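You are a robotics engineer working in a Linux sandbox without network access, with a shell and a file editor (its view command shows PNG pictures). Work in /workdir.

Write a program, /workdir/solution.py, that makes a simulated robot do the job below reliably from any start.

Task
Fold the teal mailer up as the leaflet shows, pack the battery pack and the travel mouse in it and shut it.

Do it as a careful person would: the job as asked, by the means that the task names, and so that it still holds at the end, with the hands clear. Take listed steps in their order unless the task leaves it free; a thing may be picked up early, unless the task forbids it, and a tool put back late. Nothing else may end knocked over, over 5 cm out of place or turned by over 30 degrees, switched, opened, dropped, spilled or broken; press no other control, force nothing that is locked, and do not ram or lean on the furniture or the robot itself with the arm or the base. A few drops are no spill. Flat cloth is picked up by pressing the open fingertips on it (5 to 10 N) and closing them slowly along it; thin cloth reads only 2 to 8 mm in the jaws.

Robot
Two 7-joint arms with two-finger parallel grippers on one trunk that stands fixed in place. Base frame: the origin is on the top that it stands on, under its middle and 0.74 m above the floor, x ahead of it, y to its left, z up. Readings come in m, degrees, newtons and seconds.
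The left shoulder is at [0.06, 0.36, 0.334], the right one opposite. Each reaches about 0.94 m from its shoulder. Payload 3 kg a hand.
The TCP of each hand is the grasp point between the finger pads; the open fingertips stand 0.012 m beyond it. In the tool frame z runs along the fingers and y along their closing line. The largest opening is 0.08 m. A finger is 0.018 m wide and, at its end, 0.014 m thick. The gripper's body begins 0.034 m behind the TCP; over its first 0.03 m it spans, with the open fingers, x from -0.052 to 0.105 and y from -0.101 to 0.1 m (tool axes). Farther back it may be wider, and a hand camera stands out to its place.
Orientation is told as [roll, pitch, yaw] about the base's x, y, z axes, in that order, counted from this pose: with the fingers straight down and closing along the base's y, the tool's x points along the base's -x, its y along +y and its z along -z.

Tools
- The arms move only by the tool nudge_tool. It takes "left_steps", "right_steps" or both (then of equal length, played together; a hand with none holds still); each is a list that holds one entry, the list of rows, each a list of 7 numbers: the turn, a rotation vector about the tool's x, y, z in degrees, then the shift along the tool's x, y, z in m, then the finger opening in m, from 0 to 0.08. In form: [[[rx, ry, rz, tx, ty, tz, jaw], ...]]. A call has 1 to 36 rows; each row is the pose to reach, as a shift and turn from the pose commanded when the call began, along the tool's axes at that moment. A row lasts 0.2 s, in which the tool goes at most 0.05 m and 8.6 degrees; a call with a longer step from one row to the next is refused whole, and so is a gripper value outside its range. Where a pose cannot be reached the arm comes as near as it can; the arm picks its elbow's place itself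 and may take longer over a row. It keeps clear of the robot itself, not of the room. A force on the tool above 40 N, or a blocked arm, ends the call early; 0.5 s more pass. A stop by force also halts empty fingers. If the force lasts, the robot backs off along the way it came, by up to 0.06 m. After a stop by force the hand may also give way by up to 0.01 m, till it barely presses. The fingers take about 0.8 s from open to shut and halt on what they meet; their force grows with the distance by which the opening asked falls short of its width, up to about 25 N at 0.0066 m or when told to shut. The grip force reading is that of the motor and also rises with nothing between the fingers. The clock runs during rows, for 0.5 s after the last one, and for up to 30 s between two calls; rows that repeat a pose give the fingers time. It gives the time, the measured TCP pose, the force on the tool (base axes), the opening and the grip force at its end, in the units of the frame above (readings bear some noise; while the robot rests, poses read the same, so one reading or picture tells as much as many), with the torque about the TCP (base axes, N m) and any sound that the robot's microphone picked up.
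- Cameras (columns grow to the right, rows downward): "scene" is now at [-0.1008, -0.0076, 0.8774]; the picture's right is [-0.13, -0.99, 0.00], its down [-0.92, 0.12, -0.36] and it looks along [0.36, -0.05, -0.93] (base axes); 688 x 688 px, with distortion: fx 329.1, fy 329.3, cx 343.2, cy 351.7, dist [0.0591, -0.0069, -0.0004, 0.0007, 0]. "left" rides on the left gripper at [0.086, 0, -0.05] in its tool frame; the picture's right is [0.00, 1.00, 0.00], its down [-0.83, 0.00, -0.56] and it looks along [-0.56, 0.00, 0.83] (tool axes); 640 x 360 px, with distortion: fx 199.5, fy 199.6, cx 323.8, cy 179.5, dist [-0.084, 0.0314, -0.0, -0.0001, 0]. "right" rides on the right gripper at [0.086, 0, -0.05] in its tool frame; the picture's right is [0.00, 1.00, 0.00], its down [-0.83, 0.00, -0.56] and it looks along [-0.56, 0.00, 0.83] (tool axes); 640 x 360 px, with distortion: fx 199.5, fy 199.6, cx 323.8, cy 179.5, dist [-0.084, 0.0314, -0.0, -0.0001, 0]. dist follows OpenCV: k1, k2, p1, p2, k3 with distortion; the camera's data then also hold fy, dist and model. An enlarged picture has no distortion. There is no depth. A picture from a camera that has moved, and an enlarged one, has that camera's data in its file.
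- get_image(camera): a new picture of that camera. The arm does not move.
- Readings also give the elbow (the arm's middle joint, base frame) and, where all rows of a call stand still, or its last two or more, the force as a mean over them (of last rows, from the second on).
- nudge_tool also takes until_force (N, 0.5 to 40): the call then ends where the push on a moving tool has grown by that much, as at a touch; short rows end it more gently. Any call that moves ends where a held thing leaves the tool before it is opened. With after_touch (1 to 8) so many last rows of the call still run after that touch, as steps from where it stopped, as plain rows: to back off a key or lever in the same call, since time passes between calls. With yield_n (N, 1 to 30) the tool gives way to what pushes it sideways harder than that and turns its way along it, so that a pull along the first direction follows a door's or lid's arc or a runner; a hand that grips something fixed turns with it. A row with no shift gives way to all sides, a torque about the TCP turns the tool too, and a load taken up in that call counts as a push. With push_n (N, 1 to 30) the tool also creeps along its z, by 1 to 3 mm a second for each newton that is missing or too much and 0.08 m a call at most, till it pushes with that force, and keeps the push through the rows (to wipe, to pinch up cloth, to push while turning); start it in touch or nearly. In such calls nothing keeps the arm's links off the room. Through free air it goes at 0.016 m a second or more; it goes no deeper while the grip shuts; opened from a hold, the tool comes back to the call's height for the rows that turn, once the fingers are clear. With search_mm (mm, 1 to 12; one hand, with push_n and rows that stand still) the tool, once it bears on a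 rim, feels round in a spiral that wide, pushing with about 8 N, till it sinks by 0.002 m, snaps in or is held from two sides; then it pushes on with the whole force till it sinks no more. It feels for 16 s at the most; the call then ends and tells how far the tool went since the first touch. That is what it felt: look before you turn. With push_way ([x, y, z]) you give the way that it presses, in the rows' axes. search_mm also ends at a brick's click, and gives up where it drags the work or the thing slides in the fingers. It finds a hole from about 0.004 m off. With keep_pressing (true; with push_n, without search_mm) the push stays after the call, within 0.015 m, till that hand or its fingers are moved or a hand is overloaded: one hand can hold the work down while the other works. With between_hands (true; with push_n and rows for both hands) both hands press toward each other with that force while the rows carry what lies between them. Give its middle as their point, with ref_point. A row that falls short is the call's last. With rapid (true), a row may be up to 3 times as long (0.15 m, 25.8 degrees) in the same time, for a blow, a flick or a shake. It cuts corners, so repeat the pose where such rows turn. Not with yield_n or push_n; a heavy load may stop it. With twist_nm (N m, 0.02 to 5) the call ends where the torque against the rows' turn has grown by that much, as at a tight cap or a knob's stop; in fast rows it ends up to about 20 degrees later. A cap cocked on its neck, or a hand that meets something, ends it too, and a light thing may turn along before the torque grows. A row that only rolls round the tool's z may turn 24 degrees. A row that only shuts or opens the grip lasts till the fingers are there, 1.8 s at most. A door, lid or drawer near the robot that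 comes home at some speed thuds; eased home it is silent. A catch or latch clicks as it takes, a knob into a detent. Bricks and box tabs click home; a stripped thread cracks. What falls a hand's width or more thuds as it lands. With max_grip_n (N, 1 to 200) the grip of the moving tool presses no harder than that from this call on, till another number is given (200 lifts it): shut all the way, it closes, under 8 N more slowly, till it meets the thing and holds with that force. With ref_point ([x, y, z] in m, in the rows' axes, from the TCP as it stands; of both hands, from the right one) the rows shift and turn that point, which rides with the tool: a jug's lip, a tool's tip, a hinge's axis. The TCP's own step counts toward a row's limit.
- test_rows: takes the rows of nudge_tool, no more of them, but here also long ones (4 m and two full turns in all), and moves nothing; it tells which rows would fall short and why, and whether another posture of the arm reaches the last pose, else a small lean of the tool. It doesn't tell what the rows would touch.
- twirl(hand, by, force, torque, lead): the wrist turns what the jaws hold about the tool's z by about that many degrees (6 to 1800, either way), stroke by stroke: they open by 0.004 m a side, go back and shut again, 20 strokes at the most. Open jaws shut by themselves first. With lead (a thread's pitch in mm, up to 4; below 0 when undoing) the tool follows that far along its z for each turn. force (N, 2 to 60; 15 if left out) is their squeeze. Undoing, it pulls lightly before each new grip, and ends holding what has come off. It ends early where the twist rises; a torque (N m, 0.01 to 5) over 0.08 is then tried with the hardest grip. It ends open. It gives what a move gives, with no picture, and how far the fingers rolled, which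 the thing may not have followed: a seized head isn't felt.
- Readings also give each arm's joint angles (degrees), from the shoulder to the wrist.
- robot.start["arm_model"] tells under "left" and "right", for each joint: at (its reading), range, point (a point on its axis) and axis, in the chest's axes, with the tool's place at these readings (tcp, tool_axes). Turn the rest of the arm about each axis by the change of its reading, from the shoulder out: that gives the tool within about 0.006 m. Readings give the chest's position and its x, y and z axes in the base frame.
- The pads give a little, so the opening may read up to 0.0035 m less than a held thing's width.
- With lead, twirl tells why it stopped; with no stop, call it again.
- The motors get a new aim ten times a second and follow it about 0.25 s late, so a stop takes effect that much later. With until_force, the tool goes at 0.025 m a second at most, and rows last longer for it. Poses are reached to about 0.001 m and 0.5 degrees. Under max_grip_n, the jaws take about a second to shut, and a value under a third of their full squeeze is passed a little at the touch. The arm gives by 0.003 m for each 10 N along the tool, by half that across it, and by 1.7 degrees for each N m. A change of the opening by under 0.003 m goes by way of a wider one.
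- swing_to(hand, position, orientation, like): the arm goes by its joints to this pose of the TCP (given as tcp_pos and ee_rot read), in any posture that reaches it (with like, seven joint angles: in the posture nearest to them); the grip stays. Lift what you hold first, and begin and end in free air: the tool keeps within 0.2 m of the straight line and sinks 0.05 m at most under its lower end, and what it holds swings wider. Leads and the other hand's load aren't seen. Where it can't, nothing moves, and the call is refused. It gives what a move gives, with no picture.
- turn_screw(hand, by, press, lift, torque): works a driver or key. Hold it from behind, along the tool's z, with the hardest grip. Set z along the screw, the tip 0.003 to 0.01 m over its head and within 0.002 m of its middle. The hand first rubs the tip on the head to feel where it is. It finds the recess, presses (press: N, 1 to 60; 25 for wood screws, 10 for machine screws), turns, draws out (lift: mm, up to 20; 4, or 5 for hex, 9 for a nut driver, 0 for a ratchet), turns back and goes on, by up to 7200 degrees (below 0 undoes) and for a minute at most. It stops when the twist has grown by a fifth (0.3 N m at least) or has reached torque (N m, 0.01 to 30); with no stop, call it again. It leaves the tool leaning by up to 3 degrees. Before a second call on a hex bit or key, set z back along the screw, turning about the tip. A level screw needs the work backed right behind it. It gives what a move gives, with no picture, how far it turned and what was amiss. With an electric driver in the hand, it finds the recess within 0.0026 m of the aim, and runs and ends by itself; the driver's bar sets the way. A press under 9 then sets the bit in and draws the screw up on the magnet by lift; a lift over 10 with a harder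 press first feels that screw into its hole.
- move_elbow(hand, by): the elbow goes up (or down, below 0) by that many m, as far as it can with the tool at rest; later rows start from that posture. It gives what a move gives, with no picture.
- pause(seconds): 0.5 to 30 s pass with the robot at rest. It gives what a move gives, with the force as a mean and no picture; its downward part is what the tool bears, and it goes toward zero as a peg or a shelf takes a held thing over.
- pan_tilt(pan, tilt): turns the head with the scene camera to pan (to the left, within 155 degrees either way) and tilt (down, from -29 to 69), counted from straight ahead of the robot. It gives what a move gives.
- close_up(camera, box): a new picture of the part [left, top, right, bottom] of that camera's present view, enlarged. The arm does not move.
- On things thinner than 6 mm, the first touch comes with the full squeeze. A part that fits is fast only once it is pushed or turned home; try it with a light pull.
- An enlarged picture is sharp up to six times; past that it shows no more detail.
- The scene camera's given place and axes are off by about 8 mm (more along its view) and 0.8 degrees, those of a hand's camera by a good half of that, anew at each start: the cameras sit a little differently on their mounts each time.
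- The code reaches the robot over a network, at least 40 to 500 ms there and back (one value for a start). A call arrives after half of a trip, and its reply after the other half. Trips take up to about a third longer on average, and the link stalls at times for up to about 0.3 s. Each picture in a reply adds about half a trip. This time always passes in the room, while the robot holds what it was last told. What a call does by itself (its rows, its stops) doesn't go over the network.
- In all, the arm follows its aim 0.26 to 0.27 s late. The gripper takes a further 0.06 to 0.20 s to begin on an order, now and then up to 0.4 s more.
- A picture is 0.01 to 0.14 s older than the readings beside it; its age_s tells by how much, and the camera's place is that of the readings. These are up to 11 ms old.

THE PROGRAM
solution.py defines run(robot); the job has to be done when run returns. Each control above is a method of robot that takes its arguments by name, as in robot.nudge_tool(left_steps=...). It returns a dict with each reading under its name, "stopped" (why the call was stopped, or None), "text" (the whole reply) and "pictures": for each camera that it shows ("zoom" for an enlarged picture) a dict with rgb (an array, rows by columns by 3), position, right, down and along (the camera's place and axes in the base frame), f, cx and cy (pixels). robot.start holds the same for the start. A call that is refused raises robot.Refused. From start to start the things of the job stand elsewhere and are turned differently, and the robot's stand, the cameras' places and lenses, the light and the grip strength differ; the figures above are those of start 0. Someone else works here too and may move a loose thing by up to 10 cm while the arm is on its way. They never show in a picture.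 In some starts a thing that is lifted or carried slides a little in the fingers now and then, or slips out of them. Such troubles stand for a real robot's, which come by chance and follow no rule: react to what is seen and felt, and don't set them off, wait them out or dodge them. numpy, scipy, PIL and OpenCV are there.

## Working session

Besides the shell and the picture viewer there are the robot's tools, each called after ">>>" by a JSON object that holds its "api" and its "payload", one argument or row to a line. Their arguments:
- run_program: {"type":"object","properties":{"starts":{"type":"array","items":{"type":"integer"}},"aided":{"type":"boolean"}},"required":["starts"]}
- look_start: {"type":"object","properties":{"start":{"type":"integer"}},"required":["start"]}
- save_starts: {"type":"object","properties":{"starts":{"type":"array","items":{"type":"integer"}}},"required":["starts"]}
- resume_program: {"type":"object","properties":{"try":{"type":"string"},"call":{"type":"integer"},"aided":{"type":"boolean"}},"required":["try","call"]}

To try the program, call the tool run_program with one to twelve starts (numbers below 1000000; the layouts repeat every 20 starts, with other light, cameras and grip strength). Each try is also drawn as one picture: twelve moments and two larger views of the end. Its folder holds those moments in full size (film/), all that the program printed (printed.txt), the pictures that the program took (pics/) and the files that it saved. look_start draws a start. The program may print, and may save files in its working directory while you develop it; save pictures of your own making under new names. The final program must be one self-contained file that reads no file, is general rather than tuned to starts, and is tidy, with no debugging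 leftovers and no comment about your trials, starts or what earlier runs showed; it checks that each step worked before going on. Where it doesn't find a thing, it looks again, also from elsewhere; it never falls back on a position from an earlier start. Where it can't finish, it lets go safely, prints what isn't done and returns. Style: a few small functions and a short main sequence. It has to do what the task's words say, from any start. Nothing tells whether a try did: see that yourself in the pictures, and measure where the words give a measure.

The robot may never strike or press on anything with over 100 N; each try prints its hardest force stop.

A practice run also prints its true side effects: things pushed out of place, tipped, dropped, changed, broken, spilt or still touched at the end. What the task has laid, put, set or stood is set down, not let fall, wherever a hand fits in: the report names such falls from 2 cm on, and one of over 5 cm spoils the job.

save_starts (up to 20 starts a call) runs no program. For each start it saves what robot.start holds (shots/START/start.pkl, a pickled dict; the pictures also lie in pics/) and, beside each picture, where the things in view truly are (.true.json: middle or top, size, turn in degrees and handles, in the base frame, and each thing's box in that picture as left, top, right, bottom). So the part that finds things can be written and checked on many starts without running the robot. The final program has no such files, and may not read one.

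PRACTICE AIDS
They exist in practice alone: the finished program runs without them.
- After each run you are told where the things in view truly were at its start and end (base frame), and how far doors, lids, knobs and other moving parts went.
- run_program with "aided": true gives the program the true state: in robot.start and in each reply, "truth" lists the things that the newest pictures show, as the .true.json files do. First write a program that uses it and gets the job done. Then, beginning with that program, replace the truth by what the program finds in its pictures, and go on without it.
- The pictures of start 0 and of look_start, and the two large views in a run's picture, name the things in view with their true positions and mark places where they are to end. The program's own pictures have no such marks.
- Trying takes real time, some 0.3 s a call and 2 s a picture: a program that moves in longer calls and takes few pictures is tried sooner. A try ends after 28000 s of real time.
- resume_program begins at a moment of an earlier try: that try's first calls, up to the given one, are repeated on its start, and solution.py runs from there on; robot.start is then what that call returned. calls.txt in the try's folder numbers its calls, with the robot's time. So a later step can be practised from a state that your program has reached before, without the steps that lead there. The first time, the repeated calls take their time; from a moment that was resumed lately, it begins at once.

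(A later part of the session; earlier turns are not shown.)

```bash
cd /workdir && cat dev/steps.py
```

```text
# The mailer's measures in mm: x along its length, y towards the lid, from the middle of its floor.
CARD = 3.0
HALF_DEEP = 54.0         # front and back wall creases
WALL = 58.3              # height of the front wall
EAR_CREASE, EAR = 87.5, 50.3
SIDE_CREASE, OUTER, WALL_TOP, INNER, TAB = 90.7, 59.3, 6.5, 57.8, 3.0
LID_END = 217.0          # from the back wall's crease to the end of the tuck
TOE = (-HALF_WIDE, 0, TIP)   # the edge of the shut fingertips that faces away from the camera
HOVER = 0.10
PIVOT = np.array([0.37, 0.0, 0.0])     # where the blank is turned round
NEAREST = 0.325          # a wrist any closer to its own base than this is cramped
BACK, LID, TUCK = 59.0, 105.0, 53.0
WING_CREASE = 80.0
HINGE = (60.0, 60.2)     # y and z of the lid's crease once the walls are up
RIM = OUTER + CARD       # height of the finished side walls
# What is to be packed: its size, how high over the table it is gripped, and its place along the mailer.
Kind = namedtuple("Kind", "name length width height low place")
Grasp = namedtuple("Grasp", "hand pose width lean")
BATTERY, MOUSE = Kind("battery pack", 54, 32, 16, 6.5, 33), Kind("travel mouse", 87, 52, 26, 9, -22)


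def work_place(edge, hand=None):
    """Where the mailer is worked on: its lid out over the table's edge, the end for that hand turned forward."""
    side = np.sign(SHOULDER[hand][1]) if hand else 0
    return Frame((min(edge - 0.068, 0.38 if hand else 0.40), 0.065 * side), -90 - 35 * side)


def landing(pose):
    """The way straight down to just above a pose, slowing as it gets near."""
    return [shifted(pose, Z * height * MM) for height in (70, 48, 33, 23, 16, 11, 7, 4)]


def bring(rig, poses):
    """Take hands from wherever they are to just above their poses."""
    middle = np.mean([pose[0] for pose in poses.values()], axis=0)
    for hand, pose in poses.items():
        rig.swing(hand, shifted(pose, Z * HOVER + (pose[0] - middle) * 0.6))
    rig.move({hand: [shifted(pose, Z * HOVER), *landing(pose)] for hand, pose in poses.items()})


def withdraw(rig, *hands, height=0.16):
    rig.move({h: [shifted(rig.pose(h), Z * 0.02), shifted(rig.pose(h), Z * max(0.02, height - rig.pose(h)[0][2]))]
              for h in hands})


def stand_by(rig, *hands):
    for hand in hands:
        side = np.sign(SHOULDER[hand][1])
        rig.swing(hand, (np.array([0.42, 0.36 * side, 0.24]), axes(Z, turn(Z, 45 * side) @ X)))


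def hold_down(rig, hand, newtons=25, draw=np.zeros(3)):
    """Bear down on what is just below, draw it aside if asked, and stay pressing."""
    rig.push(hand, -Z, 8, 1.2)
    rig.go(hand, *[shifted(rig.aim(hand), draw * min(1, row / 4)) for row in range(7)],
           push_way=-Z, push_n=newtons, keep_pressing=True)


def on_flap(crease, out, angle, reach):
    """The point of a flap's outer face that far from its crease, with the flap raised by that angle."""
    along, outward = out * cos(angle) + Z * sin(angle), out * sin(angle) - Z * cos(angle)
    return crease + (Z * CARD / 2 + along * reach + outward * CARD / 2) * MM


class Flap:
    """A short flap that lies flat, and where the shut fingertips go, by its angle, to fold it."""

    def __init__(self, crease, out, length, aside):
        self.crease, self.out, self.length, self.aside = crease, out, length, aside

    def at_edge(self, at, gap=0.0):
        R = leaning(axes(Z, self.out), (self.aside, np.interp(at, [4, 9], [0, 16])),
                    (self.out, np.interp(at, [8, 20], [0, 12])))
        return (*placed(on_flap(self.crease, self.out, at, self.length + gap), R, TOE), 0.0)

    def under(self, at, lowest=4.6, aside=8, lean=12):
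        back = np.interp(at, [90, 140], [12, lean])
        R = leaning(axes(Z, self.out), (self.aside, np.interp(at, [20, 50], [0, aside])), (self.out, back))
        edge = on_flap(self.crease, self.out, at, self.length)
        overlap = min(np.interp(at, [25, 50], [7, 11]), edge[2] / MM - lowest) * MM
        toe = edge - (Z * cos(back) + self.out * sin(back)) * overlap
        if at >= 90 - back:
            toe = on_flap(self.crease, self.out, at, self.length - 11)
        return (*placed(toe, R, TOE), 0.0)


def lift_from_table(rig, hand, flap, push):
    """Raise a flap's edge by friction till its crease takes a set, then get the fingertips under it."""
    rig.go(hand, shifted(flap.at_edge(0, 6), Z * 0.8 * MM), shifted(flap.at_edge(0, 2), Z * 0.2 * MM), step=0.0012)
    rig.push(hand, -flap.out, push)
    trace('push', rig, hand)
    slip = (rig.aim(hand)[0] - flap.at_edge(0)[0]) * (1, 1, 0)
    angles = (0, 0, 1, 2, 3, *np.arange(4, 9.5, 0.5), 10.5, 12, 14, 16, 18, *range(20, 45, 3))
    rig.go(hand, *[shifted(flap.at_edge(at, -min(at / 15, 0.6)), slip) for at in angles], push_way=-flap.out, push_n=push)
    trace('lifted', rig, hand)
    before = shifted(flap.under(10), flap.out * 0.008)
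    rig.go(hand, shifted(rig.pose(hand), flap.out * 0.022), shifted(before, Z * 0.008), shifted(before, Z * 0.003), before, step=0.008)
    return rig.go(hand, *[flap.under(at) for at in (10, 15, 20, 25, 30)], until_force=14)


def lift_overhang(rig, hand, flap):
    """Raise a flap whose edge sticks out beyond the table."""
    start = flap.under(0, -7)
    rig.go(hand, shifted(start, flap.out * 0.008), shifted(start, flap.out * 0.003), step=0.003)
    rig.push(hand, -flap.out, 5, 1.6)
    trace('push', rig, hand)
    slip = rig.aim(hand)[0] - start[0]
    rig.go(hand, *[shifted(flap.under(at, -7), slip) for at in range(2, 22, 2)], push_way=-flap.out, push_n=5)
    trace('lifted', rig, hand)


def fold_front_wall(rig, box):
    worker = nearer_hand(box.at(0, 28))
    holder, s = other(worker), box.side(worker)
    flap = Flap(box.at(28 * s, -HALF_DEEP), -box.y, WALL, -s * box.x)
    way = [shifted(flap.under(at, aside=-8, lean=25), s * box.x * np.interp(at, [70, 125], [0, 32]) * MM)
           for at in np.linspace(36, 151, 19)]
    spare = np.clip(wrist_roll(holder, box.origin, box.y) - 85, 0, 8)
    camera = turn(Z, -np.sign(SHOULDER[holder][1]) * spare) @ box.y
    rest = standing(box.at((36 - spare) * s, 28, CARD), leaning(axes(Z, camera), (-s * box.x, 8), (box.y, 12)))
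    bring(rig, {holder: (*rest, 0.0), worker: flap.at_edge(0, 6)})
    hold_down(rig, holder)
    if lift_from_table(rig, worker, flap, 12):
        rig.go(worker, *way)
        trace('folded', rig, worker); peek(rig, worker)
        rig.wait(25)
        rig.go(worker, *way[-3:2:-2])
    withdraw(rig, worker, holder)


def take(rig, hand, pose):
    """Grip a wall from above."""
    rig.swing(hand, shifted(pose, Z * HOVER))
    rig.go(hand, (*shifted(pose, Z * 0.05), 0.04), pose, step=0.016)
    rig.grip(hand, 0.0)
    trace('grip', rig, hand)


def carry(rig, hand, grasp, box, stops):
    """Grip the mailer by a wall and take it through a list of places."""
    take(rig, hand, grasp(box))
    rig.go(hand, *[shifted(grasp(place), Z * 0.012) for place in [box, *stops]], step=0.015)
    rig.go(hand, grasp(stops[-1]), step=0.004)
    trace('down', rig, hand)


def by_front_wall(camera):
    return lambda box: (box.at(25 * camera, -HALF_DEEP - 2, 42), axes(Z, camera * box.x))


def round_to(box, goal, way):
    """Places that turn the mailer that way round, clear of the robot's mast."""
    spin = (way * (goal.yaw - box.yaw)) % 360
    return [Frame(PIVOT, box.yaw + way * a) for a in np.linspace(0, spin, 30)] + [goal]


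def let_go(rig, hand, jaw=0.03):
    rig.grip(hand, jaw)
    withdraw(rig, hand)


def fold_front_ear(rig, box, hand):
    """Sweep the standing ear round with the fingertips low down, so that the wall doesn't tip."""
    s = box.side(hand)

    def toe(at, z=16):
        along, outward = s * box.x * cos(at) + box.y * sin(at), s * box.x * sin(at) - box.y * cos(at)
        R = leaning(axes(Z, outward), (outward, np.interp(at, [20, 100], [-3, 12])))
        point = box.at(s * EAR_CREASE, -HALF_DEEP - 1.5, z + 2) + (along * 34 + outward * CARD / 2) * MM
        return (*placed(point, R, TOE), 0.0)

    before = -box.y * 0.028
    rig.swing(hand, shifted(toe(0, 120), before))
    rig.go(hand, shifted(toe(0, 40), before), step=0.016)
    rig.go(hand, shifted(toe(0), before), *[toe(at) for at in np.linspace(0, 165, 29)], step=0.008)
    trace('peg', rig, hand)
    peek(rig, hand)
    rig.go(hand, *[toe(at) for at in np.linspace(155, 75, 11)], toe(75, 90))


def fold_ears(rig, box, hand):
    holder, s = other(hand), box.side(hand)
    press_floor(rig, box, holder, 142, 26, WIDE_OPEN)
    trace('hold', rig, holder)
    fold_front_ear(rig, box, hand)
    flap = Flap(box.at(EAR_CREASE * s, 76), s * box.x, EAR, box.y)
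    beside = shifted(flap.under(0), flap.out * 0.008)
    rig.go(hand, shifted(beside, Z * 0.09), *landing(beside))
    lift_overhang(rig, hand, flap)
    way = [flap.under(at) for at in np.linspace(32, 162, 20)]
    rig.go(hand, *way)
    peek(rig, hand)
    rig.go(hand, *way[-3:6:-2])
    withdraw(rig, hand)


def scoop_path(crease, out, length, camera, free):
    """Where the open hand goes, by the angle of a long flap whose edge lies on its farther pad."""
    upright = axes(Z, camera)
    far = np.sign(upright[:, 1] @ out)

    def pose(at, jaw=0.07, aside=0.0):
        risen = length * np.radians(at)
        back = np.interp(risen, [0, 8, 28, length * 0.9, length * 1.57], [20 if free else 3, 24 if free else 8, 30, 30, 0])
        depth = np.interp(at, [7.5, 10, 20, 60, 90], [7 * free, 3 + 5 * free, 9, 12, 24])
        R = leaning(upright, (camera, aside), (out, back))
        point = on_flap(crease, out, at, length) + Z * 1.2 * MM
        return (*placed(point, R, (0, far * jaw / 2, TIP - depth * MM)), jaw)
    return pose


def scoop_edge(rig, hand, path, out, length, free):
    """Lower the pad beside the flap's edge, press it on and raise the edge by friction."""
    if free:
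        rig.go(hand, shifted(path(0), out * 0.008), step=0.003)
    elif not rig.go(hand, shifted(path(0), out * 0.008 - Z * 0.002), step=0.0015, until_force=3):
        rig.go(hand, shifted(rig.aim(hand), Z * 0.6 * MM))
    rig.push(hand, -out, 5, 2.4)
    trace('push', rig, hand)
    slip = rig.aim(hand)[0] - path(0)[0]
    angles = np.degrees(np.linspace(2, 28, 12) / length)
    rig.go(hand, *[shifted(path(at), slip) for at in angles], push_way=-out, push_n=5)
    trace('lifted', rig, hand); peek(rig, hand)
    return angles[-1]


def crease_side_flap(rig, box, hand):
    """While the other hand holds the mailer by a wall, get under the long side flap and bend it up once."""
    holder, s = other(hand), box.side(hand)
    out, length = s * box.x, OUTER + WALL_TOP + INNER

    def toe(at):
        R = leaning(axes(Z, -out), (out, np.interp(at, [50, 95], [45, 35])))
        return (*placed(on_flap(box.at(s * SIDE_CREASE, -6), out, at, length - 12), R, (HALF_WIDE, 0, TIP)), 0.0)

    held, before = rig.aim(holder), shifted(toe(8), out * 0.035)
    rig.swing(hand, shifted(before, Z * HOVER))
    rig.go(hand, *landing(before)[:5], before)
    rig.go(holder, shifted(held, Z * 0.04), step=0.012)
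    rig.go(hand, toe(8), step=0.01)
    peek(rig, hand)
    rig.go(holder, shifted(held, Z * 0.004), held, step=0.006)
    rig.push(holder, -Z, 10, keep_pressing=True)
    peek(rig, hand)
    rig.go(hand, *[toe(at) for at in np.linspace(10, 91, 21)])
    trace('up', rig, hand); peek(rig, hand)
    rig.go(hand, *[toe(at) for at in np.linspace(85, 35, 7)], shifted(toe(35), out * 0.03), shifted(toe(35), out * 0.03 + Z * 0.09))
    peek(rig, hand)


def press_floor(rig, box, hand, x, y, jaw):
    """Hold the blank down with open fingers."""
    bring(rig, {hand: (*placed(box.at(x * box.side(hand), y, CARD), axes(Z, box.y)), jaw)})
    hold_down(rig, hand)


def on_top(box, hand, x, y, z, camera, forward, outward):
    """The pose that stands one finger on an upright edge, the rest of the hand well out of the way."""
    s = box.side(hand)
    R = leaning(axes(Z, camera * box.y), (-box.y, forward), (s * box.x, outward))
    inner = -np.sign(R[:, 1] @ box.x * s)
    return (*placed(box.at(s * x, y, z), R, (-camera * HALF_WIDE, inner * (WIDE_OPEN + FINGER) / 2, TIP)), WIDE_OPEN)


def raise_back_wall(rig, box, hand, free):
    """Scoop the lid up by its far edge, and hand the back wall over to the other hand, which pins its ear."""
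    holder, s = other(hand), box.side(hand)
    path = scoop_path(box.at(-15 * s, HALF_DEEP), box.y, LID_END, s * box.x, free)
    press_floor(rig, box, holder, 187, -8, 0.036)
    bring(rig, {hand: shifted(path(0), box.y * 0.008)})
    begun = scoop_edge(rig, hand, path, box.y, LID_END, free)
    rig.go(hand, *[path(at) for at in np.linspace(begun + 3, 95, 28)])
    trace('raised', rig, hand)
    rig.go(hand, *[path(95, 0.07 - 0.062 * part, 35 * part) for part in np.linspace(0.1, 1, 10)])
    rig.grip(hand, 0.0)
    rig.push(hand, -Z, 7, keep_pressing=True)
    trace('pressed', rig, hand); peek(rig, holder)
    rest = on_top(box, holder, EAR_CREASE, 33, 58, 1, 15, 12)
    rig.go(holder, shifted(rig.pose(holder), Z * 0.01), shifted(rig.pose(holder), Z * 0.07), step=0.016)
    rig.go(holder, shifted(rest, Z * 0.016 - box.y * 0.015), shifted(rest, Z * 0.008), shifted(rest, Z * 0.004), step=0.012)
    hold_down(rig, holder, 14, s * box.x * 0.005)
    trace('ear2', rig, holder); peek(rig, holder)
    rig.grip(hand, 0.07)
    rig.push(holder, -Z, 20, 1.0, keep_pressing=True)
    trace('ear3', rig, holder); peek(rig, holder)
    held = rig.aim(hand)
    rig.go(hand, shifted(held, box.y * 0.035), shifted(held, box.y * 0.11 - Z * 0.012), shifted(held, box.y * 0.05), step=0.012)
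    withdraw(rig, hand, height=0.27)


def roll_side_wall(rig, box, hand):
    s = box.side(hand)
    out, y, R = s * box.x, -10, axes(Z, -box.y)
    length = OUTER + WALL_TOP + INNER
    inward = -np.sign(R[:, 1] @ out)

    def inner_finger(point, jaw, across, lean=0.0):
        return (*placed(point, leaning(R, (out, lean)), (0, inward * (jaw / 2 + across), TIP)), jaw)

    def rising(at):
        return inner_finger(on_flap(box.at(s * SIDE_CREASE, y), out, at, length - 14), 0.0, FINGER, np.interp(at, [40, 75], [20, 0]))

    def rolling(at):
        top = box.at(s * np.interp(at, [0, 90], [SIDE_CREASE, SIDE_CREASE - WALL_TOP]), y, OUTER)
        point = on_flap(top, out, 90 + at, np.interp(at, [0, 90, 130], [51, 50, 42]))
        if at <= 90:
            return inner_finger(point, np.interp(at, [40, 90], [0, 0.06]), np.interp(at, [70, 90], [FINGER, 5 * MM]))
        outer_pad = np.interp(at, [90, 105, 120, 135], [104, 98, 94, 92])
        return inner_finger(point, (outer_pad - s * box.local(point)[0]) * MM, 0)

    start = shifted(rising(22), out * 0.03)
    rig.swing(hand, shifted(start, Z * HOVER))
    rig.go(hand, shifted(start, Z * 0.06), start, step=0.016)
    rig.go(hand, *[rising(at) for at in np.linspace(22, 90, 18)], step=0.01)
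    trace('90', rig, hand); peek(rig, hand)
    rig.go(hand, *[rolling(at) for at in np.linspace(5, 90, 18)])
    trace('over', rig, hand); peek(rig, hand)
    if not rig.go(hand, *[rolling(at) for at in np.linspace(95, 145, 11)]):
        rig.go(hand, rolling(145))
    trace('145', rig, hand); peek(rig, hand)


def by_side_wall(hand, y=-10, z=42):
    return lambda box: (box.at(box.side(hand) * EAR_CREASE, y, z), axes(Z, -box.y))


def pinch_side_wall(rig, box, hand):
    """Pinch the double wall together; leaning the hand outward lifts the tabs over the floor."""
    out = box.side(hand) * box.x
    middle, upright = by_side_wall(hand, z=41)(box)

    def pinch(jaw, lean):
        R = leaning(upright, (out, lean))
        return (*placed(middle + out * 0.005, R, (0, np.sign(R[:, 1] @ out) * max(jaw, 0.011) / 2, 0)), jaw)

    for lean in (10, 13, 15, 15, 15, 15, 15):
        for way in ([pinch(0.024, 0)] * 4, [pinch(0.018, lean / 2), pinch(0.012, lean), *[pinch(0.0, lean)] * 5]):
            if not rig.go(hand, *way, step=0.003, spin=2.5):
                rig.go(hand, *way[-2:])
            trace('jaw', rig, hand); peek(rig, hand)
        rig.go(hand, *[pinch(0.0, 0)] * 3, spin=3)
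        trace('sq', rig, hand); peek(rig, hand)
        if rig.gap(hand) < 0.0115:
            return
    raise Trouble("an inner wall did not come down against its outer wall")


def ease_back_wall(rig, box, holder, by):
    """Let the back wall out a little, so that the side wall's top passes inside it."""
    rig.go(holder, *[shifted(rig.aim(holder), box.y * by * MM * min(1, row / 4)) for row in range(8)],
           push_way=-Z, push_n=11, keep_pressing=True)
    trace('eased', rig, holder); peek(rig, holder)


def seat_tabs(rig, box, hand, holder=None):
    """Press on the double wall's top with the palm and slacken the pinch, till the tabs click home."""
    p, R = rig.aim(hand)
    rig.go(hand, (p, R, 0.013), (p, R), (p - Z * 0.004, R), step=0.002)
    for slack in (0.0075, 0.0085, 0.0075, 0.009):
        rig.push(hand, -Z, 3, 2.4)
        rig.grip(hand, 0.0)
        trace('palm', rig, hand); peek(rig, hand)
        for jaw in (slack, 0.0125):
            rig.go(hand, *[(*rig.aim(hand), jaw)] * 12, push_way=-Z, push_n=25)
            trace('seat', rig, hand); peek(rig, hand)
        if rig.pose(hand)[0][2] < 0.0287:
            return
        if holder:
            rig.push(hand, -Z, 2, 1.0)
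            ease_back_wall(rig, box, holder, 2)
    raise Trouble("the tabs of an inner wall did not go into their slots")


def hold_wall_top(rig, box, hand):
    """Go from gripping the finished wall to bearing down on it with one finger."""
    rest = on_top(box, hand, EAR_CREASE, -15, OUTER + CARD, -1, 3, 6)
    rig.go(hand, (*rig.pose(hand), 0.03), (*shifted(rig.pose(hand), Z * 0.055), 0.05), step=0.012)
    rig.go(hand, shifted(rest, Z * 0.02), shifted(rest, Z * 0.01), shifted(rest, Z * 0.005), step=0.012)
    hold_down(rig, hand, 22)
    trace('top', rig, hand); peek(rig, hand)


def rise(rig, hand, aside):
    """Lift a hand off the mailer, set it upright and take it above the lid without hooking a wing."""
    p, R = rig.pose(hand)
    upright = axes(Z, R[:, 0])
    rig.go(hand, (p + Z * 0.018, R), (p + Z * 0.05 + aside, R), (p + Z * 0.11 + aside, upright),
           (p * (1, 1, 0) + Z * 0.26 + aside, upright), step=0.02)


def by_far_wall(hand):
    """A grip on a finished side wall that leaves room for the lid and its wings."""
    return lambda box: (box.at(box.side(hand) * EAR_CREASE, -31, 45), leaning(axes(Z, -box.y), (-box.y, 15)))


def nearer_hand(point):
    return "left" if point[1] > 0 else "right"


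def item_grasps(item, kind, crosswise=False):
    """The grasps on an item, handiest first; close to its own base an arm has to lean the hand outward."""
    found = []
    for hand in HANDS:
        away = (item.origin - SHOULDER[hand]) * (1, 1, 0)
        for quarter in range(0, 4, 2 if crosswise or kind.length > 70 else 1):
            camera = turn(Z, 90 * quarter) @ item.x
            leans = [a for a in (0, *range(16, 42, 4))
                     if np.linalg.norm(away - camera * 0.21 * sin(a)) > NEAREST - 0.03 * (a > 0)]
            roll = wrist_roll(hand, item.origin, camera)
            if not leans or not -170 < roll < 100 or np.linalg.norm(away) > 0.64:
                continue
            R = leaning(axes(Z, camera), (-camera, leans[0]))
            pose = placed(item.at(0, 0, kind.low + 3 * sin(leans[0])), R)
            corners = pose[0] + np.array([[0, 0.1, -0.07], [0, -0.1, -0.07], [0.1, 0, -0.06]]) @ R.T
            crowding = max(0.0, 0.15 - np.linalg.norm(corners[:, :2], axis=1).min())
            cost = leans[0] + abs(roll) / 6 + 5 * (quarter % 2) + 600 * crowding + 60 * (hand != nearer_hand(item.origin))
            found.append((cost, Grasp(hand, pose, kind.length if quarter % 2 else kind.width, leans[0])))
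    return [grasp for _, grasp in sorted(found, key=lambda entry: entry[0])]


def pick(rig, kind, choose):
    """Take an item, looking at it again from close by; gives its place and the grasp."""
    item = find(rig, kind)
    for _ in range(5):
        grasp = choose(item)
        hand, back = grasp.hand, -grasp.pose[1][:, 2]
        rig.swing(hand, shifted(grasp.pose, back * HOVER))
        rig.go(hand, (*shifted(grasp.pose, back * 0.06), WIDE_OPEN), *[shifted(grasp.pose, back * 0.036)] * 3)
        snap(rig, 'low', cams=(hand,))
        before, item = item, find(rig, kind)
        if np.linalg.norm(item.origin - before.origin) < 0.015 and abs(wrap(2 * (item.yaw - before.yaw))) < 24:
            change = turn(Z, wrap(2 * (item.yaw - before.yaw)) / 2)
            pose = item.origin + change @ (grasp.pose[0] - before.origin), change @ grasp.pose[1]
            if rig.go(hand, *[shifted(pose, back * h * MM) for h in (34, 22, 13, 6, 0)]):
                rig.grip(hand, 0.0)
                trace('item', rig, hand)
                if abs(rig.gap(hand) / MM - grasp.width) < 6:
                    return item, grasp._replace(pose=pose)
            rig.grip(hand, WIDE_OPEN)
        withdraw(rig, hand)
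        snap(rig, 'again', cams=(hand,))
        item = find(rig, kind)
    raise Trouble(f"the {kind.name} could not be taken")


def parking_spot(hand, edge, taken):
    """A place beside the work area from where that hand can take an item upright."""
    side = np.sign(SHOULDER[hand][1])
    spots = [SHOULDER[hand] * (1, 1, 0) + turn(Z, side * bearing) @ X * (NEAREST + 0.008) for bearing in (2, 14, 26)]
    return max(spots, key=lambda spot: min(0.11, 0.09 + edge - spot[0], *np.linalg.norm(taken - spot, axis=1)))


def shift_item(rig, item, grasp, goal):
    """Move an item low over the table, round the arm's base, to a handier place."""
    hand, base = grasp.hand, SHOULDER[grasp.hand] * (1, 1, 0)
    start, end = item.origin - base, goal - base
    further = unit(start) * np.linalg.norm(end) - start

    def along(part):
        R = turn(Z, part * wrap(heading(end) - heading(start)))
        return base + R @ (grasp.pose[0] - base + further * part), R @ grasp.pose[1]

    rig.go(hand, *[shifted(along(part), Z * 0.014) for part in np.linspace(0, 1, 9)], step=0.02)
    rig.go(hand, shifted(along(1), Z * 0.5 * MM), step=0.004)
    trace('shifted', rig, hand)
    rig.grip(hand, WIDE_OPEN)
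    withdraw(rig, hand)


def pack(rig, box, grasp, kind):
    """Set the item that is held by its long sides down in the mailer."""
    hand = grasp.hand
    inside = placed(box.at(kind.place, 2, CARD + 9 + kind.low), axes(Z, -box.y))
    beside = placed(box.at(box.side(hand) * 215, -20, 34 + kind.low), inside[1])
    over = shifted(inside, Z * 0.06)
    rig.go(hand, shifted(grasp.pose, Z * 0.034), beside, shifted(beside, Z * 0.038), shifted(over, -box.y * 0.02), over, step=0.02)
    peek(rig, hand)
    rig.go(hand, shifted(inside, Z * 0.01), inside, step=0.008)
    trace('in', rig, hand)
    rig.grip(hand, kind.width * MM + 0.005)
    rig.go(hand, shifted(inside, Z * 0.07), shifted(inside, Z * 0.08 - box.y * 0.03),
           shifted(inside, Z * 0.08 + box.side(hand) * box.x * 0.17 - box.y * 0.02), step=0.016)


def crease_tuck(rig, box, hand):
    """Grip the tuck's corner from the side and twist it forward about its crease."""
    s = box.side(hand)
    hinge = box.at(48 * s, *HINGE)

    def holding(lid, tuck, jaw=0.0, away=0.0):
        up = turn(box.x, lid + tuck) @ Z
        wrist = s * box.x * sin(50) + up * cos(50)
        point = hinge + (turn(box.x, lid) @ Z * LID + up * 24 + wrist * away) * MM
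        return (*placed(point, axes(wrist, up)), jaw)

    rig.swing(hand, holding(-8, 0, away=110))
    rig.go(hand, *[holding(-8, 0, WIDE_OPEN, away) for away in (100, 50, 0)], step=0.014)
    rig.grip(hand, 0.0)
    trace('tuck', rig, hand); peek(rig, hand)
    rig.go(hand, *[holding(-8, at) for at in np.linspace(4, 92, 20)])
    trace('twisted', rig, hand); peek(rig, hand)
    rig.go(hand, *[holding(-8, at) for at in np.linspace(85, 48, 7)])
    rig.grip(hand, 0.03)
    rig.go(hand, holding(-8, 48, 0.03, 100), step=0.016)
    peek(rig, hand)


def fold_wing(rig, box, hand):
    """Push the wing round with one finger, then pinch it against the lid with the other behind."""
    s = box.side(hand)
    out = s * box.x
    R = axes(out * sin(62) + Z * cos(62), Z)
    front = -np.sign(R[:, 1] @ box.y)

    def pushing(at):
        reach, flex = np.interp(at, [0, 70, 100, 170], [34, 42, 34, 27]), np.interp(at, [0, 30, 60, 100], [0, 7, 7, 0])
        x = WING_CREASE + reach * cos(at) + CARD / 2 * sin(at)
        y = HALF_DEEP - reach * sin(at) + CARD / 2 * cos(at) - flex
        pad = y + np.interp(at, [80, 100], [FINGER / MM, 0])
        jaw = max(0.0, np.interp(at, [100, 135], [62, HALF_DEEP + CARD / 2]) - pad) * MM
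        return (*placed(box.at(s * x, pad, 128), R, (HALF_WIDE, front * jaw / 2, TIP)), jaw)

    start = shifted(pushing(0), box.y * 0.022)
    rig.swing(hand, shifted(start, out * 0.09 + Z * 0.03))
    rig.go(hand, (*shifted(start, out * 0.07 + Z * 0.02), 0.0), start, step=0.016)
    rig.go(hand, *[pushing(at) for at in np.linspace(0, 90, 16)], step=0.01)
    trace('wing90', rig, hand); peek(rig, hand)
    if not rig.go(hand, *[pushing(at) for at in np.linspace(94, 170, 20)], *[pushing(170)] * 3):
        rig.go(hand, *[pushing(170)] * 4)
    trace('wing170', rig, hand); peek(rig, hand)
    rig.go(hand, *[pushing(at) for at in np.linspace(160, 100, 7)], shifted(pushing(100), out * 0.1), step=0.016)
    peek(rig, hand)


def shut_lid(rig, box, hand):
    """Straddle the tuck's crease: one fingertip folds the tuck, the other brings the lid down."""
    holder = other(hand)
    s = box.side(holder)
    hinge = box.at(15 * s, HINGE[0] - 2, HINGE[1])

    def on_card(start, angle, reach):
        return start + turn(box.x, angle) @ (Z * reach + box.y * CARD / 2) * MM

    def straddle(lid, tuck, reach=35):
        on_tuck = on_card(hinge + turn(box.x, lid) @ Z * LID * MM, lid + tuck, reach)
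        span = on_card(hinge, lid, 57) - on_tuck
        lean = max(np.degrees(np.arctan2(span[2], span @ box.y)), -18)
        jaw = min(np.linalg.norm(span), WIDE_OPEN)
        R = leaning(axes(Z, -s * box.x), (-box.y, lean))
        across = jaw / 2 + np.interp(lid + tuck - lean, [80, 100], [FINGER, 0])
        return (*placed(on_tuck, R, (0, -np.sign(R[:, 1] @ box.y) * across, TIP)), jaw)

    def pressing(lid):
        R = leaning(axes(Z, -s * box.x), (-box.y, np.interp(lid, [66, 90], [14, -6])))
        return (*placed(on_card(hinge, lid, 57), R, (0, np.sign(R[:, 1] @ box.y) * 0.036, TIP)), 0.072)

    rest = (*placed(box.at(s * 88.5, -12, RIM), axes(s * box.x * sin(75) + Z * cos(75), Z), TOE), 0.0)
    rig.swing(holder, shifted(rest, s * box.x * 0.08 + Z * 0.04))
    rig.go(holder, shifted(rest, s * box.x * 0.04 + Z * 0.015), shifted(rest, Z * 0.01), shifted(rest, Z * 0.004), step=0.01)
    hold_down(rig, holder, 20)
    trace('hold', rig, holder)
    start = shifted(straddle(-8, 44), Z * 0.012)
    rig.swing(hand, shifted(start, Z * 0.07))
    rig.go(hand, shifted(start, Z * 0.06), start, step=0.012)
    peek(rig, holder)
    rig.go(hand, *[straddle(lid, 50 + lid / 6) for lid in np.linspace(0, 48, 17)], step=0.01)
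    trace('48', rig, hand); peek(rig, holder)
    rig.go(hand, *[straddle(48 + (tuck - 58) / 18, tuck) for tuck in np.linspace(61, 109, 18)])
    trace('113', rig, hand); peek(rig, holder)
    rig.go(hand, *[straddle(lid, 108, 32) for lid in np.linspace(52, 67, 10)])
    trace('67', rig, hand); peek(rig, holder)
    rig.go(hand, *[pressing(67)] * 3, *[pressing(lid) for lid in np.linspace(68, 78, 6)], step=0.004)
    trace('78', rig, hand); peek(rig, holder)
    rig.go(holder, shifted(rig.pose(holder), Z * 0.006), shifted(rig.pose(holder), Z * 0.02 + s * box.x * 0.07), step=0.01)
    rig.go(hand, *[pressing(lid) for lid in np.linspace(80, 88, 5)])
    rig.push(hand, -Z, 18, 2.0, keep_pressing=True)
    trace('90', rig, hand); peek(rig, holder)
    rig.wait(25)
    rig.go(hand, shifted(rig.pose(hand), Z * 0.03), step=0.004)
    peek(rig, holder)
    withdraw(rig, hand)
```

```bash
cd /workdir && cat dev/aid.py dev/parts.py dev/r.py; cat dev/mk.sh dev/show.sh; ls dev runs
```

```text
# ---------------------------------------------------------------- dev overlay
import pickle
from PIL import Image
np.set_printoptions(precision=4,suppress=True,linewidth=200)
def trace(tag,rig,h):
    l=rig.now; d=(np.array(l[h+'_tcp_pos'])-rig.aim(h)[0])*1000
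    print(f"{tag} t={l['time_s']:.0f} {h[0]} p{l[h+'_tcp_pos']} d{d.round(1)} F{l[h+'_contact_force']} g{l[h+'_finger_gap']} q{np.round(l[h+'_joint angles']).astype(int)}")
EL=[0]
def elbow(rig):
    y=rig.now['left_elbow'][1]
    if y>.405 and abs(y-EL[0])>.01: print('ELBOW',round(rig.now['time_s']),rig.now['left_elbow'],np.round(rig.now['left_joint angles']).astype(int))
    EL[0]=y
_mv=Rig.move
def _move(self,ways,*a,**k):
    ok=_mv(self,ways,*a,**k)
    if self.now['stopped'] and 'as much as was asked' not in self.now['stopped']: print('STOP',self.now['time_s'],self.now['stopped'][:150])
    extra=[s for s in self.now['text'].split('\n') if s and not s.startswith(('left_','right_','time_s','chest','head pan','left joints','right joints','stopped','stops so far'))]
    elbow(self)
    if extra: print('TXT',self.now['time_s'],self.now.get('heard'),' | '.join(extra)[:200])
    return ok
Rig.move=_move
_sw=Rig.swing
def _swing(self,hand,*a,**k):
    like=self.posture(hand,*a[0][:2]); _sw(self,hand,*a,**k); elbow(self)
    if np.abs(self.now[hand+'_joint angles']-like).max()>12: print('POSTURE',round(self.now['time_s']),hand,like.round(),np.round(self.now[hand+'_joint angles']))
    if self.now['stopped']: print('SWINGSTOP',self.now['time_s'],hand,self.now['stopped'][:120])
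Rig.swing=_swing
def angles(r):
    return {t['name'][12:]:t['now'] for t in r.get('truth',[]) if 'now' in t and 'mailer' in t['name']}
def short(k): return ''.join(w[0] for w in k.split()).upper() if ' ' in k else k
def ang(r):
    m=[t for t in r.get('truth',[]) if t['name']=='teal mailer']
    return ' '.join(f"{short(k)}={v:.0f}" for k,v in sorted(angles(r).items()) if abs(v)>1.5)+(f"  @{m[0]['centre']} {m[0]['yaw']} tilt{m[0]['tilt']}" if m else '')
NP=[0]
def peek(rig,cam='scene',box=None,name=None):
    r=rig.robot.close_up(camera=cam,box=box) if box else rig.robot.get_image(camera=cam)
    p=list(r['pictures'].values())[0]; NP[0]+=1; name=name or 'p%02d'%NP[0]
    Image.fromarray(p['rgb']).save(name+'.png'); pickle.dump(dict(p,truth=r.get('truth'),reply={k:v for k,v in rig.now.items() if k not in('pictures','truth','text')}),open(name+'.pkl','wb'))
    print(' ',name,cam[0],ang(r)); return r
PARTS={'left inner wall':(-.1854,0),'right inner wall':(.1854,0),'left outer wall':(-.1203,0),'right outer wall':(.1203,0),'back wall':(0,.0835)}
def true_box(r):
    T={t['name'][12:]:t for t in r['truth'] if 'teal mailer' in t['name']}; m=T['']; A=[(0,0)];B=[m['centre'][:2]]
    for k,v in PARTS.items():
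        if k in T and abs(T[k]['now'])<2 and T[k]['centre'][2]<.004: A.append(v);B.append(T[k]['centre'][:2])
    A=np.array(A)@[1,1j];B=np.array(B)@[1,1j]
    if len(A)<3: return Frame(m['centre'],m['yaw'])
    w=np.sum((B-B.mean())*np.conj(A-A.mean()));w/=abs(w);c=B.mean()-w*A.mean()
    return Frame([c.real,c.imag],np.degrees(np.angle(w)))
def aside(rig):
    for h,s in(('left',1),('right',-1)): rig.swing(h,(np.array([.42,.33*s,.2]),FINGERS_DOWN))
SEEN={}; S0={}
def pixel(p,X_):
    d=X_-p['position']; z=d@p['along']; return np.array([p['cx']+p['f']*(d@p['right'])/z,p['cy']+p['f']*(d@p['down'])/z])
def snap(rig,tag,centre=PIVOT,half=112,cams=('zoom','left','right')):
    NP[0]+=1; name='p%02d'%NP[0]; out={}; T={}
    for c in cams:
        if c=='zoom':
            u,v=pixel(S0['pictures']['scene'],np.array(centre)+Z*.03); r=rig.robot.close_up(camera='scene',box=[int(u-half),int(v-half),int(u+half),int(v+half)])
        else: r=rig.robot.get_image(camera=c)
        out[c]=list(r['pictures'].values())[0]; T.update({t['name']:t for t in r.get('truth',[])})
    Image.fromarray(out[cams[0]]['rgb']).save(name+'.png'); SEEN.update(T); r=dict(truth=list(T.values()))
    pickle.dump(dict(pictures=out,tag=tag,truth=r['truth'],reply={k:v for k,v in rig.now.items() if k not in('pictures','truth','text')}),open(name+'.pkl','wb'))
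    print(' ',name,tag,ang(r)); return r
def look(rig,tag='',**k): return true_box(snap(rig,tag,**k))
def true_item(r,name):
    t=[t for t in r['truth'] if t['name']==name][0]; print(t); return Frame(t['centre'],t['yaw'])
EDGE=[.47]
def find(rig,kind):
    t=SEEN[kind.name]; return Frame(t['centre'],t['yaw']+90*(kind.width>40))
def survey(rig):
    stand_by(rig,*HANDS); box=look(rig,'start',cams=('scene','left','right'))
    EDGE[0]=.42 if min(np.linalg.norm(box.origin[:2]-c) for c in((.32,-.143),(.3,.21),(.213,-.109)))<.006 else .47
    c=box.at(0,50); look(rig,'calib',centre=c,cams=('zoom',))
    for hand in HANDS:
        side=np.sign(SHOULDER[hand][1]); p=np.array([max(c[0]+.06,.36),np.clip(c[1],-.1,.1),.18])
        for a in (-30,90):
            rig.swing(hand,(p,axes(Z,turn(Z,a*side)@X))); snap(rig,'calib',cams=(hand,))
        stand_by(rig,hand)
    for kind in (BATTERY,MOUSE):
        item=find(rig,kind)
        if np.linalg.norm(item.origin-PIVOT)<.285+kind.length*MM/2:
            taken=np.array([find(rig,k).origin for k in (BATTERY,MOUSE) if k is not kind]+[box.at(x,0) for x in(-180,180)])
            item,g=pick(rig,kind,lambda i:item_grasps(i,kind)[0]); shift_item(rig,item,g,parking_spot(g.hand,EDGE[0],taken)); snap(rig,'parked',cams=(g.hand,)); stand_by(rig,g.hand)
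def first(rig):
    box=look(rig,'flat'); E=EDGE[0]
    fold_front_wall(rig,box); stand_by(rig,*HANDS); r=snap(rig,'fw',box.at(0,50)); box=true_box(r)
    if angles(r).get('front wall',0)<80: raise Trouble('fw')
    carry(rig,'left',by_front_wall(1),box,round_to(box,work_place(E,'right'),-1)); let_go(rig,'left'); box=look(rig,'R')
    fold_ears(rig,box,'right'); withdraw(rig,'left'); stand_by(rig,*HANDS); box=look(rig,'earsR')
    carry(rig,'right',by_front_wall(1),box,[work_place(E,'left')]); let_go(rig,'right'); box=look(rig,'L')
    fold_ears(rig,box,'left')
    withdraw(rig,'right'); stand_by(rig,'left'); box=look(rig,'earsL')
    take(rig,'right',by_front_wall(1)(box))
    crease_side_flap(rig,box,'left'); let_go(rig,'right')
def second(rig):
    box=look(rig,'creased')
    raise_back_wall(rig,box,'left',True); ease_back_wall(rig,box,'right',5); box=look(rig,'bw')
    roll_side_wall(rig,box,'left'); box=look(rig,'rolled')
    pinch_side_wall(rig,box,'left')
def second_b(rig):
    box=look(rig,'pinched'); M=work_place(EDGE[0]); seat_tabs(rig,box,'left','right'); rise(rig,'right',box.side('right')*box.x*.025-box.y*.02)
    stand_by(rig,'right'); box=look(rig,'seated')
    rig.go('left',(*shifted(rig.pose('left'),Z*.008),.03)); rig.go('left',by_side_wall('left')(box),step=.012); rig.grip('left',0.0); trace('grip',rig,'left')
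    rig.go('left',*[shifted(by_side_wall('left')(p),Z*.012) for p in (box,M)],step=.015)
    rig.go('left',by_side_wall('left')(M),step=.004); box=look(rig,'M')
    crease_side_flap(rig,box,'right'); box=look(rig,'creased2')
    hold_wall_top(rig,box,'left'); box=look(rig,'held')
    roll_side_wall(rig,box,'right'); box=look(rig,'rolled2'); pinch_side_wall(rig,box,'right'); seat_tabs(rig,box,'right')
    rise(rig,'left',Y*.025); stand_by(rig,'left'); rig.go('right',(*shifted(rig.pose('right'),Z*.008),.03),step=.012)
    rise(rig,'right',-box.y*.005); stand_by(rig,'right')
def third(rig):
    for kind in (BATTERY,MOUSE):
        box=look(rig,'box')
        def choose(item): return ([g for g in item_grasps(item,kind,True) if not g.lean and g.hand==nearer_hand(item.origin)]+item_grasps(item,kind))[0]
        for _ in range(3):
            item,g=pick(rig,kind,choose)
            if not g.lean and g.width==kind.width: break
            shift_item(rig,item,g,np.array([min(.37,EDGE[0]-.06),.21*np.sign(SHOULDER[g.hand][1]),0])); snap(rig,'shifted',cams=(g.hand,))
        pack(rig,box,g,kind); stand_by(rig,g.hand)
def leave_far_wall(rig,box,hand):
    rig.grip(hand,.03); rise(rig,hand,-box.y*.015); stand_by(rig,hand)
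def fourth(rig):
    box=look(rig,'packed'); take(rig,'left',by_far_wall('left')(box))
    crease_tuck(rig,box,'right'); fold_wing(rig,box,'right')
    leave_far_wall(rig,box,'left'); box=look(rig,'wing1')
    take(rig,'right',by_far_wall('right')(box)); fold_wing(rig,box,'left')
    leave_far_wall(rig,box,'right')
def fifth(rig):
    box=look(rig,'wing2'); shut_lid(rig,box,'right'); stand_by(rig,*HANDS); look(rig,'shut')
def run(robot):
    rig=Rig(robot); S0.update(robot.start); SEEN.update({t['name']:t for t in robot.start['truth']})
    try:
        for f in (survey,first,second,second_b,third,fourth,fifth): print('==',f.__name__,rig.now['time_s']); f(rig)
    except (Trouble,robot.Refused) as e: print('ERR',repr(e)); peek(rig)
cd /workdir; cat dev/base.py dev/steps.py dev/aid.py dev/parts.py dev/r.py > solution.py; python -c "import ast;ast.parse(open('solution.py').read())"
sed 's/ q\[/ q[/; s/ 0\.002\] / /; s/  */ /g; s/, /,/g; s/tilt0//; s/the commanded pose is now.*//' runs/$1/printed.txt | grep -v "^{" | cut -c1-${2:-150}
dev:
aid.py
base.py
calls.sh
crop.py
d1.py
d2.py
d3.py
dry.py
e1.py
e2.py
fing.py
kin.py
lib0.py
mk.sh
mock.py
mont.py
parts.py
pr.sh
r.py
r_full.py
rect.npy
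rect.py
show.sh
steps.py
steps_old1.py
t1.py
top.py

runs:
002_start0
003_start14
004_start14
005_start5
006_start8
007_start5
008_start5
009_start5
010_start5
011_start5
012_start5
013_start5
014_start5
015_start5
016_start25
016_start45
016_start5
016_start65
017_start0
018_start0
019_start0
020_start0
021_start0
021_start10
021_start12
021_start17
021_start7
022_start0
023_start0
024_start0
025_start0
026_start0
027_start0
028_start0
029_start0
030_start0
031_start0
032_start0
033_start0
034_start0
035_start0
036_start0
037_start0
038_start0
039_start0
040_start0
041_start0
042_start0
043_start0
044_start0
045_start0
046_start0
047_start0
048_start0
049_start0
050_start0
051_start0
052_start0
052_start7
053_start0
053_start7
054_start7
055_start0
055_start7
056_start0
056_start20
057_start0
057_start20
058_start12
058_start4
059_start0
059_start12
060_start0
061_start0
061_start13
061_start16
061_start9
062_start0
062_start13
062_start16
062_start9
```

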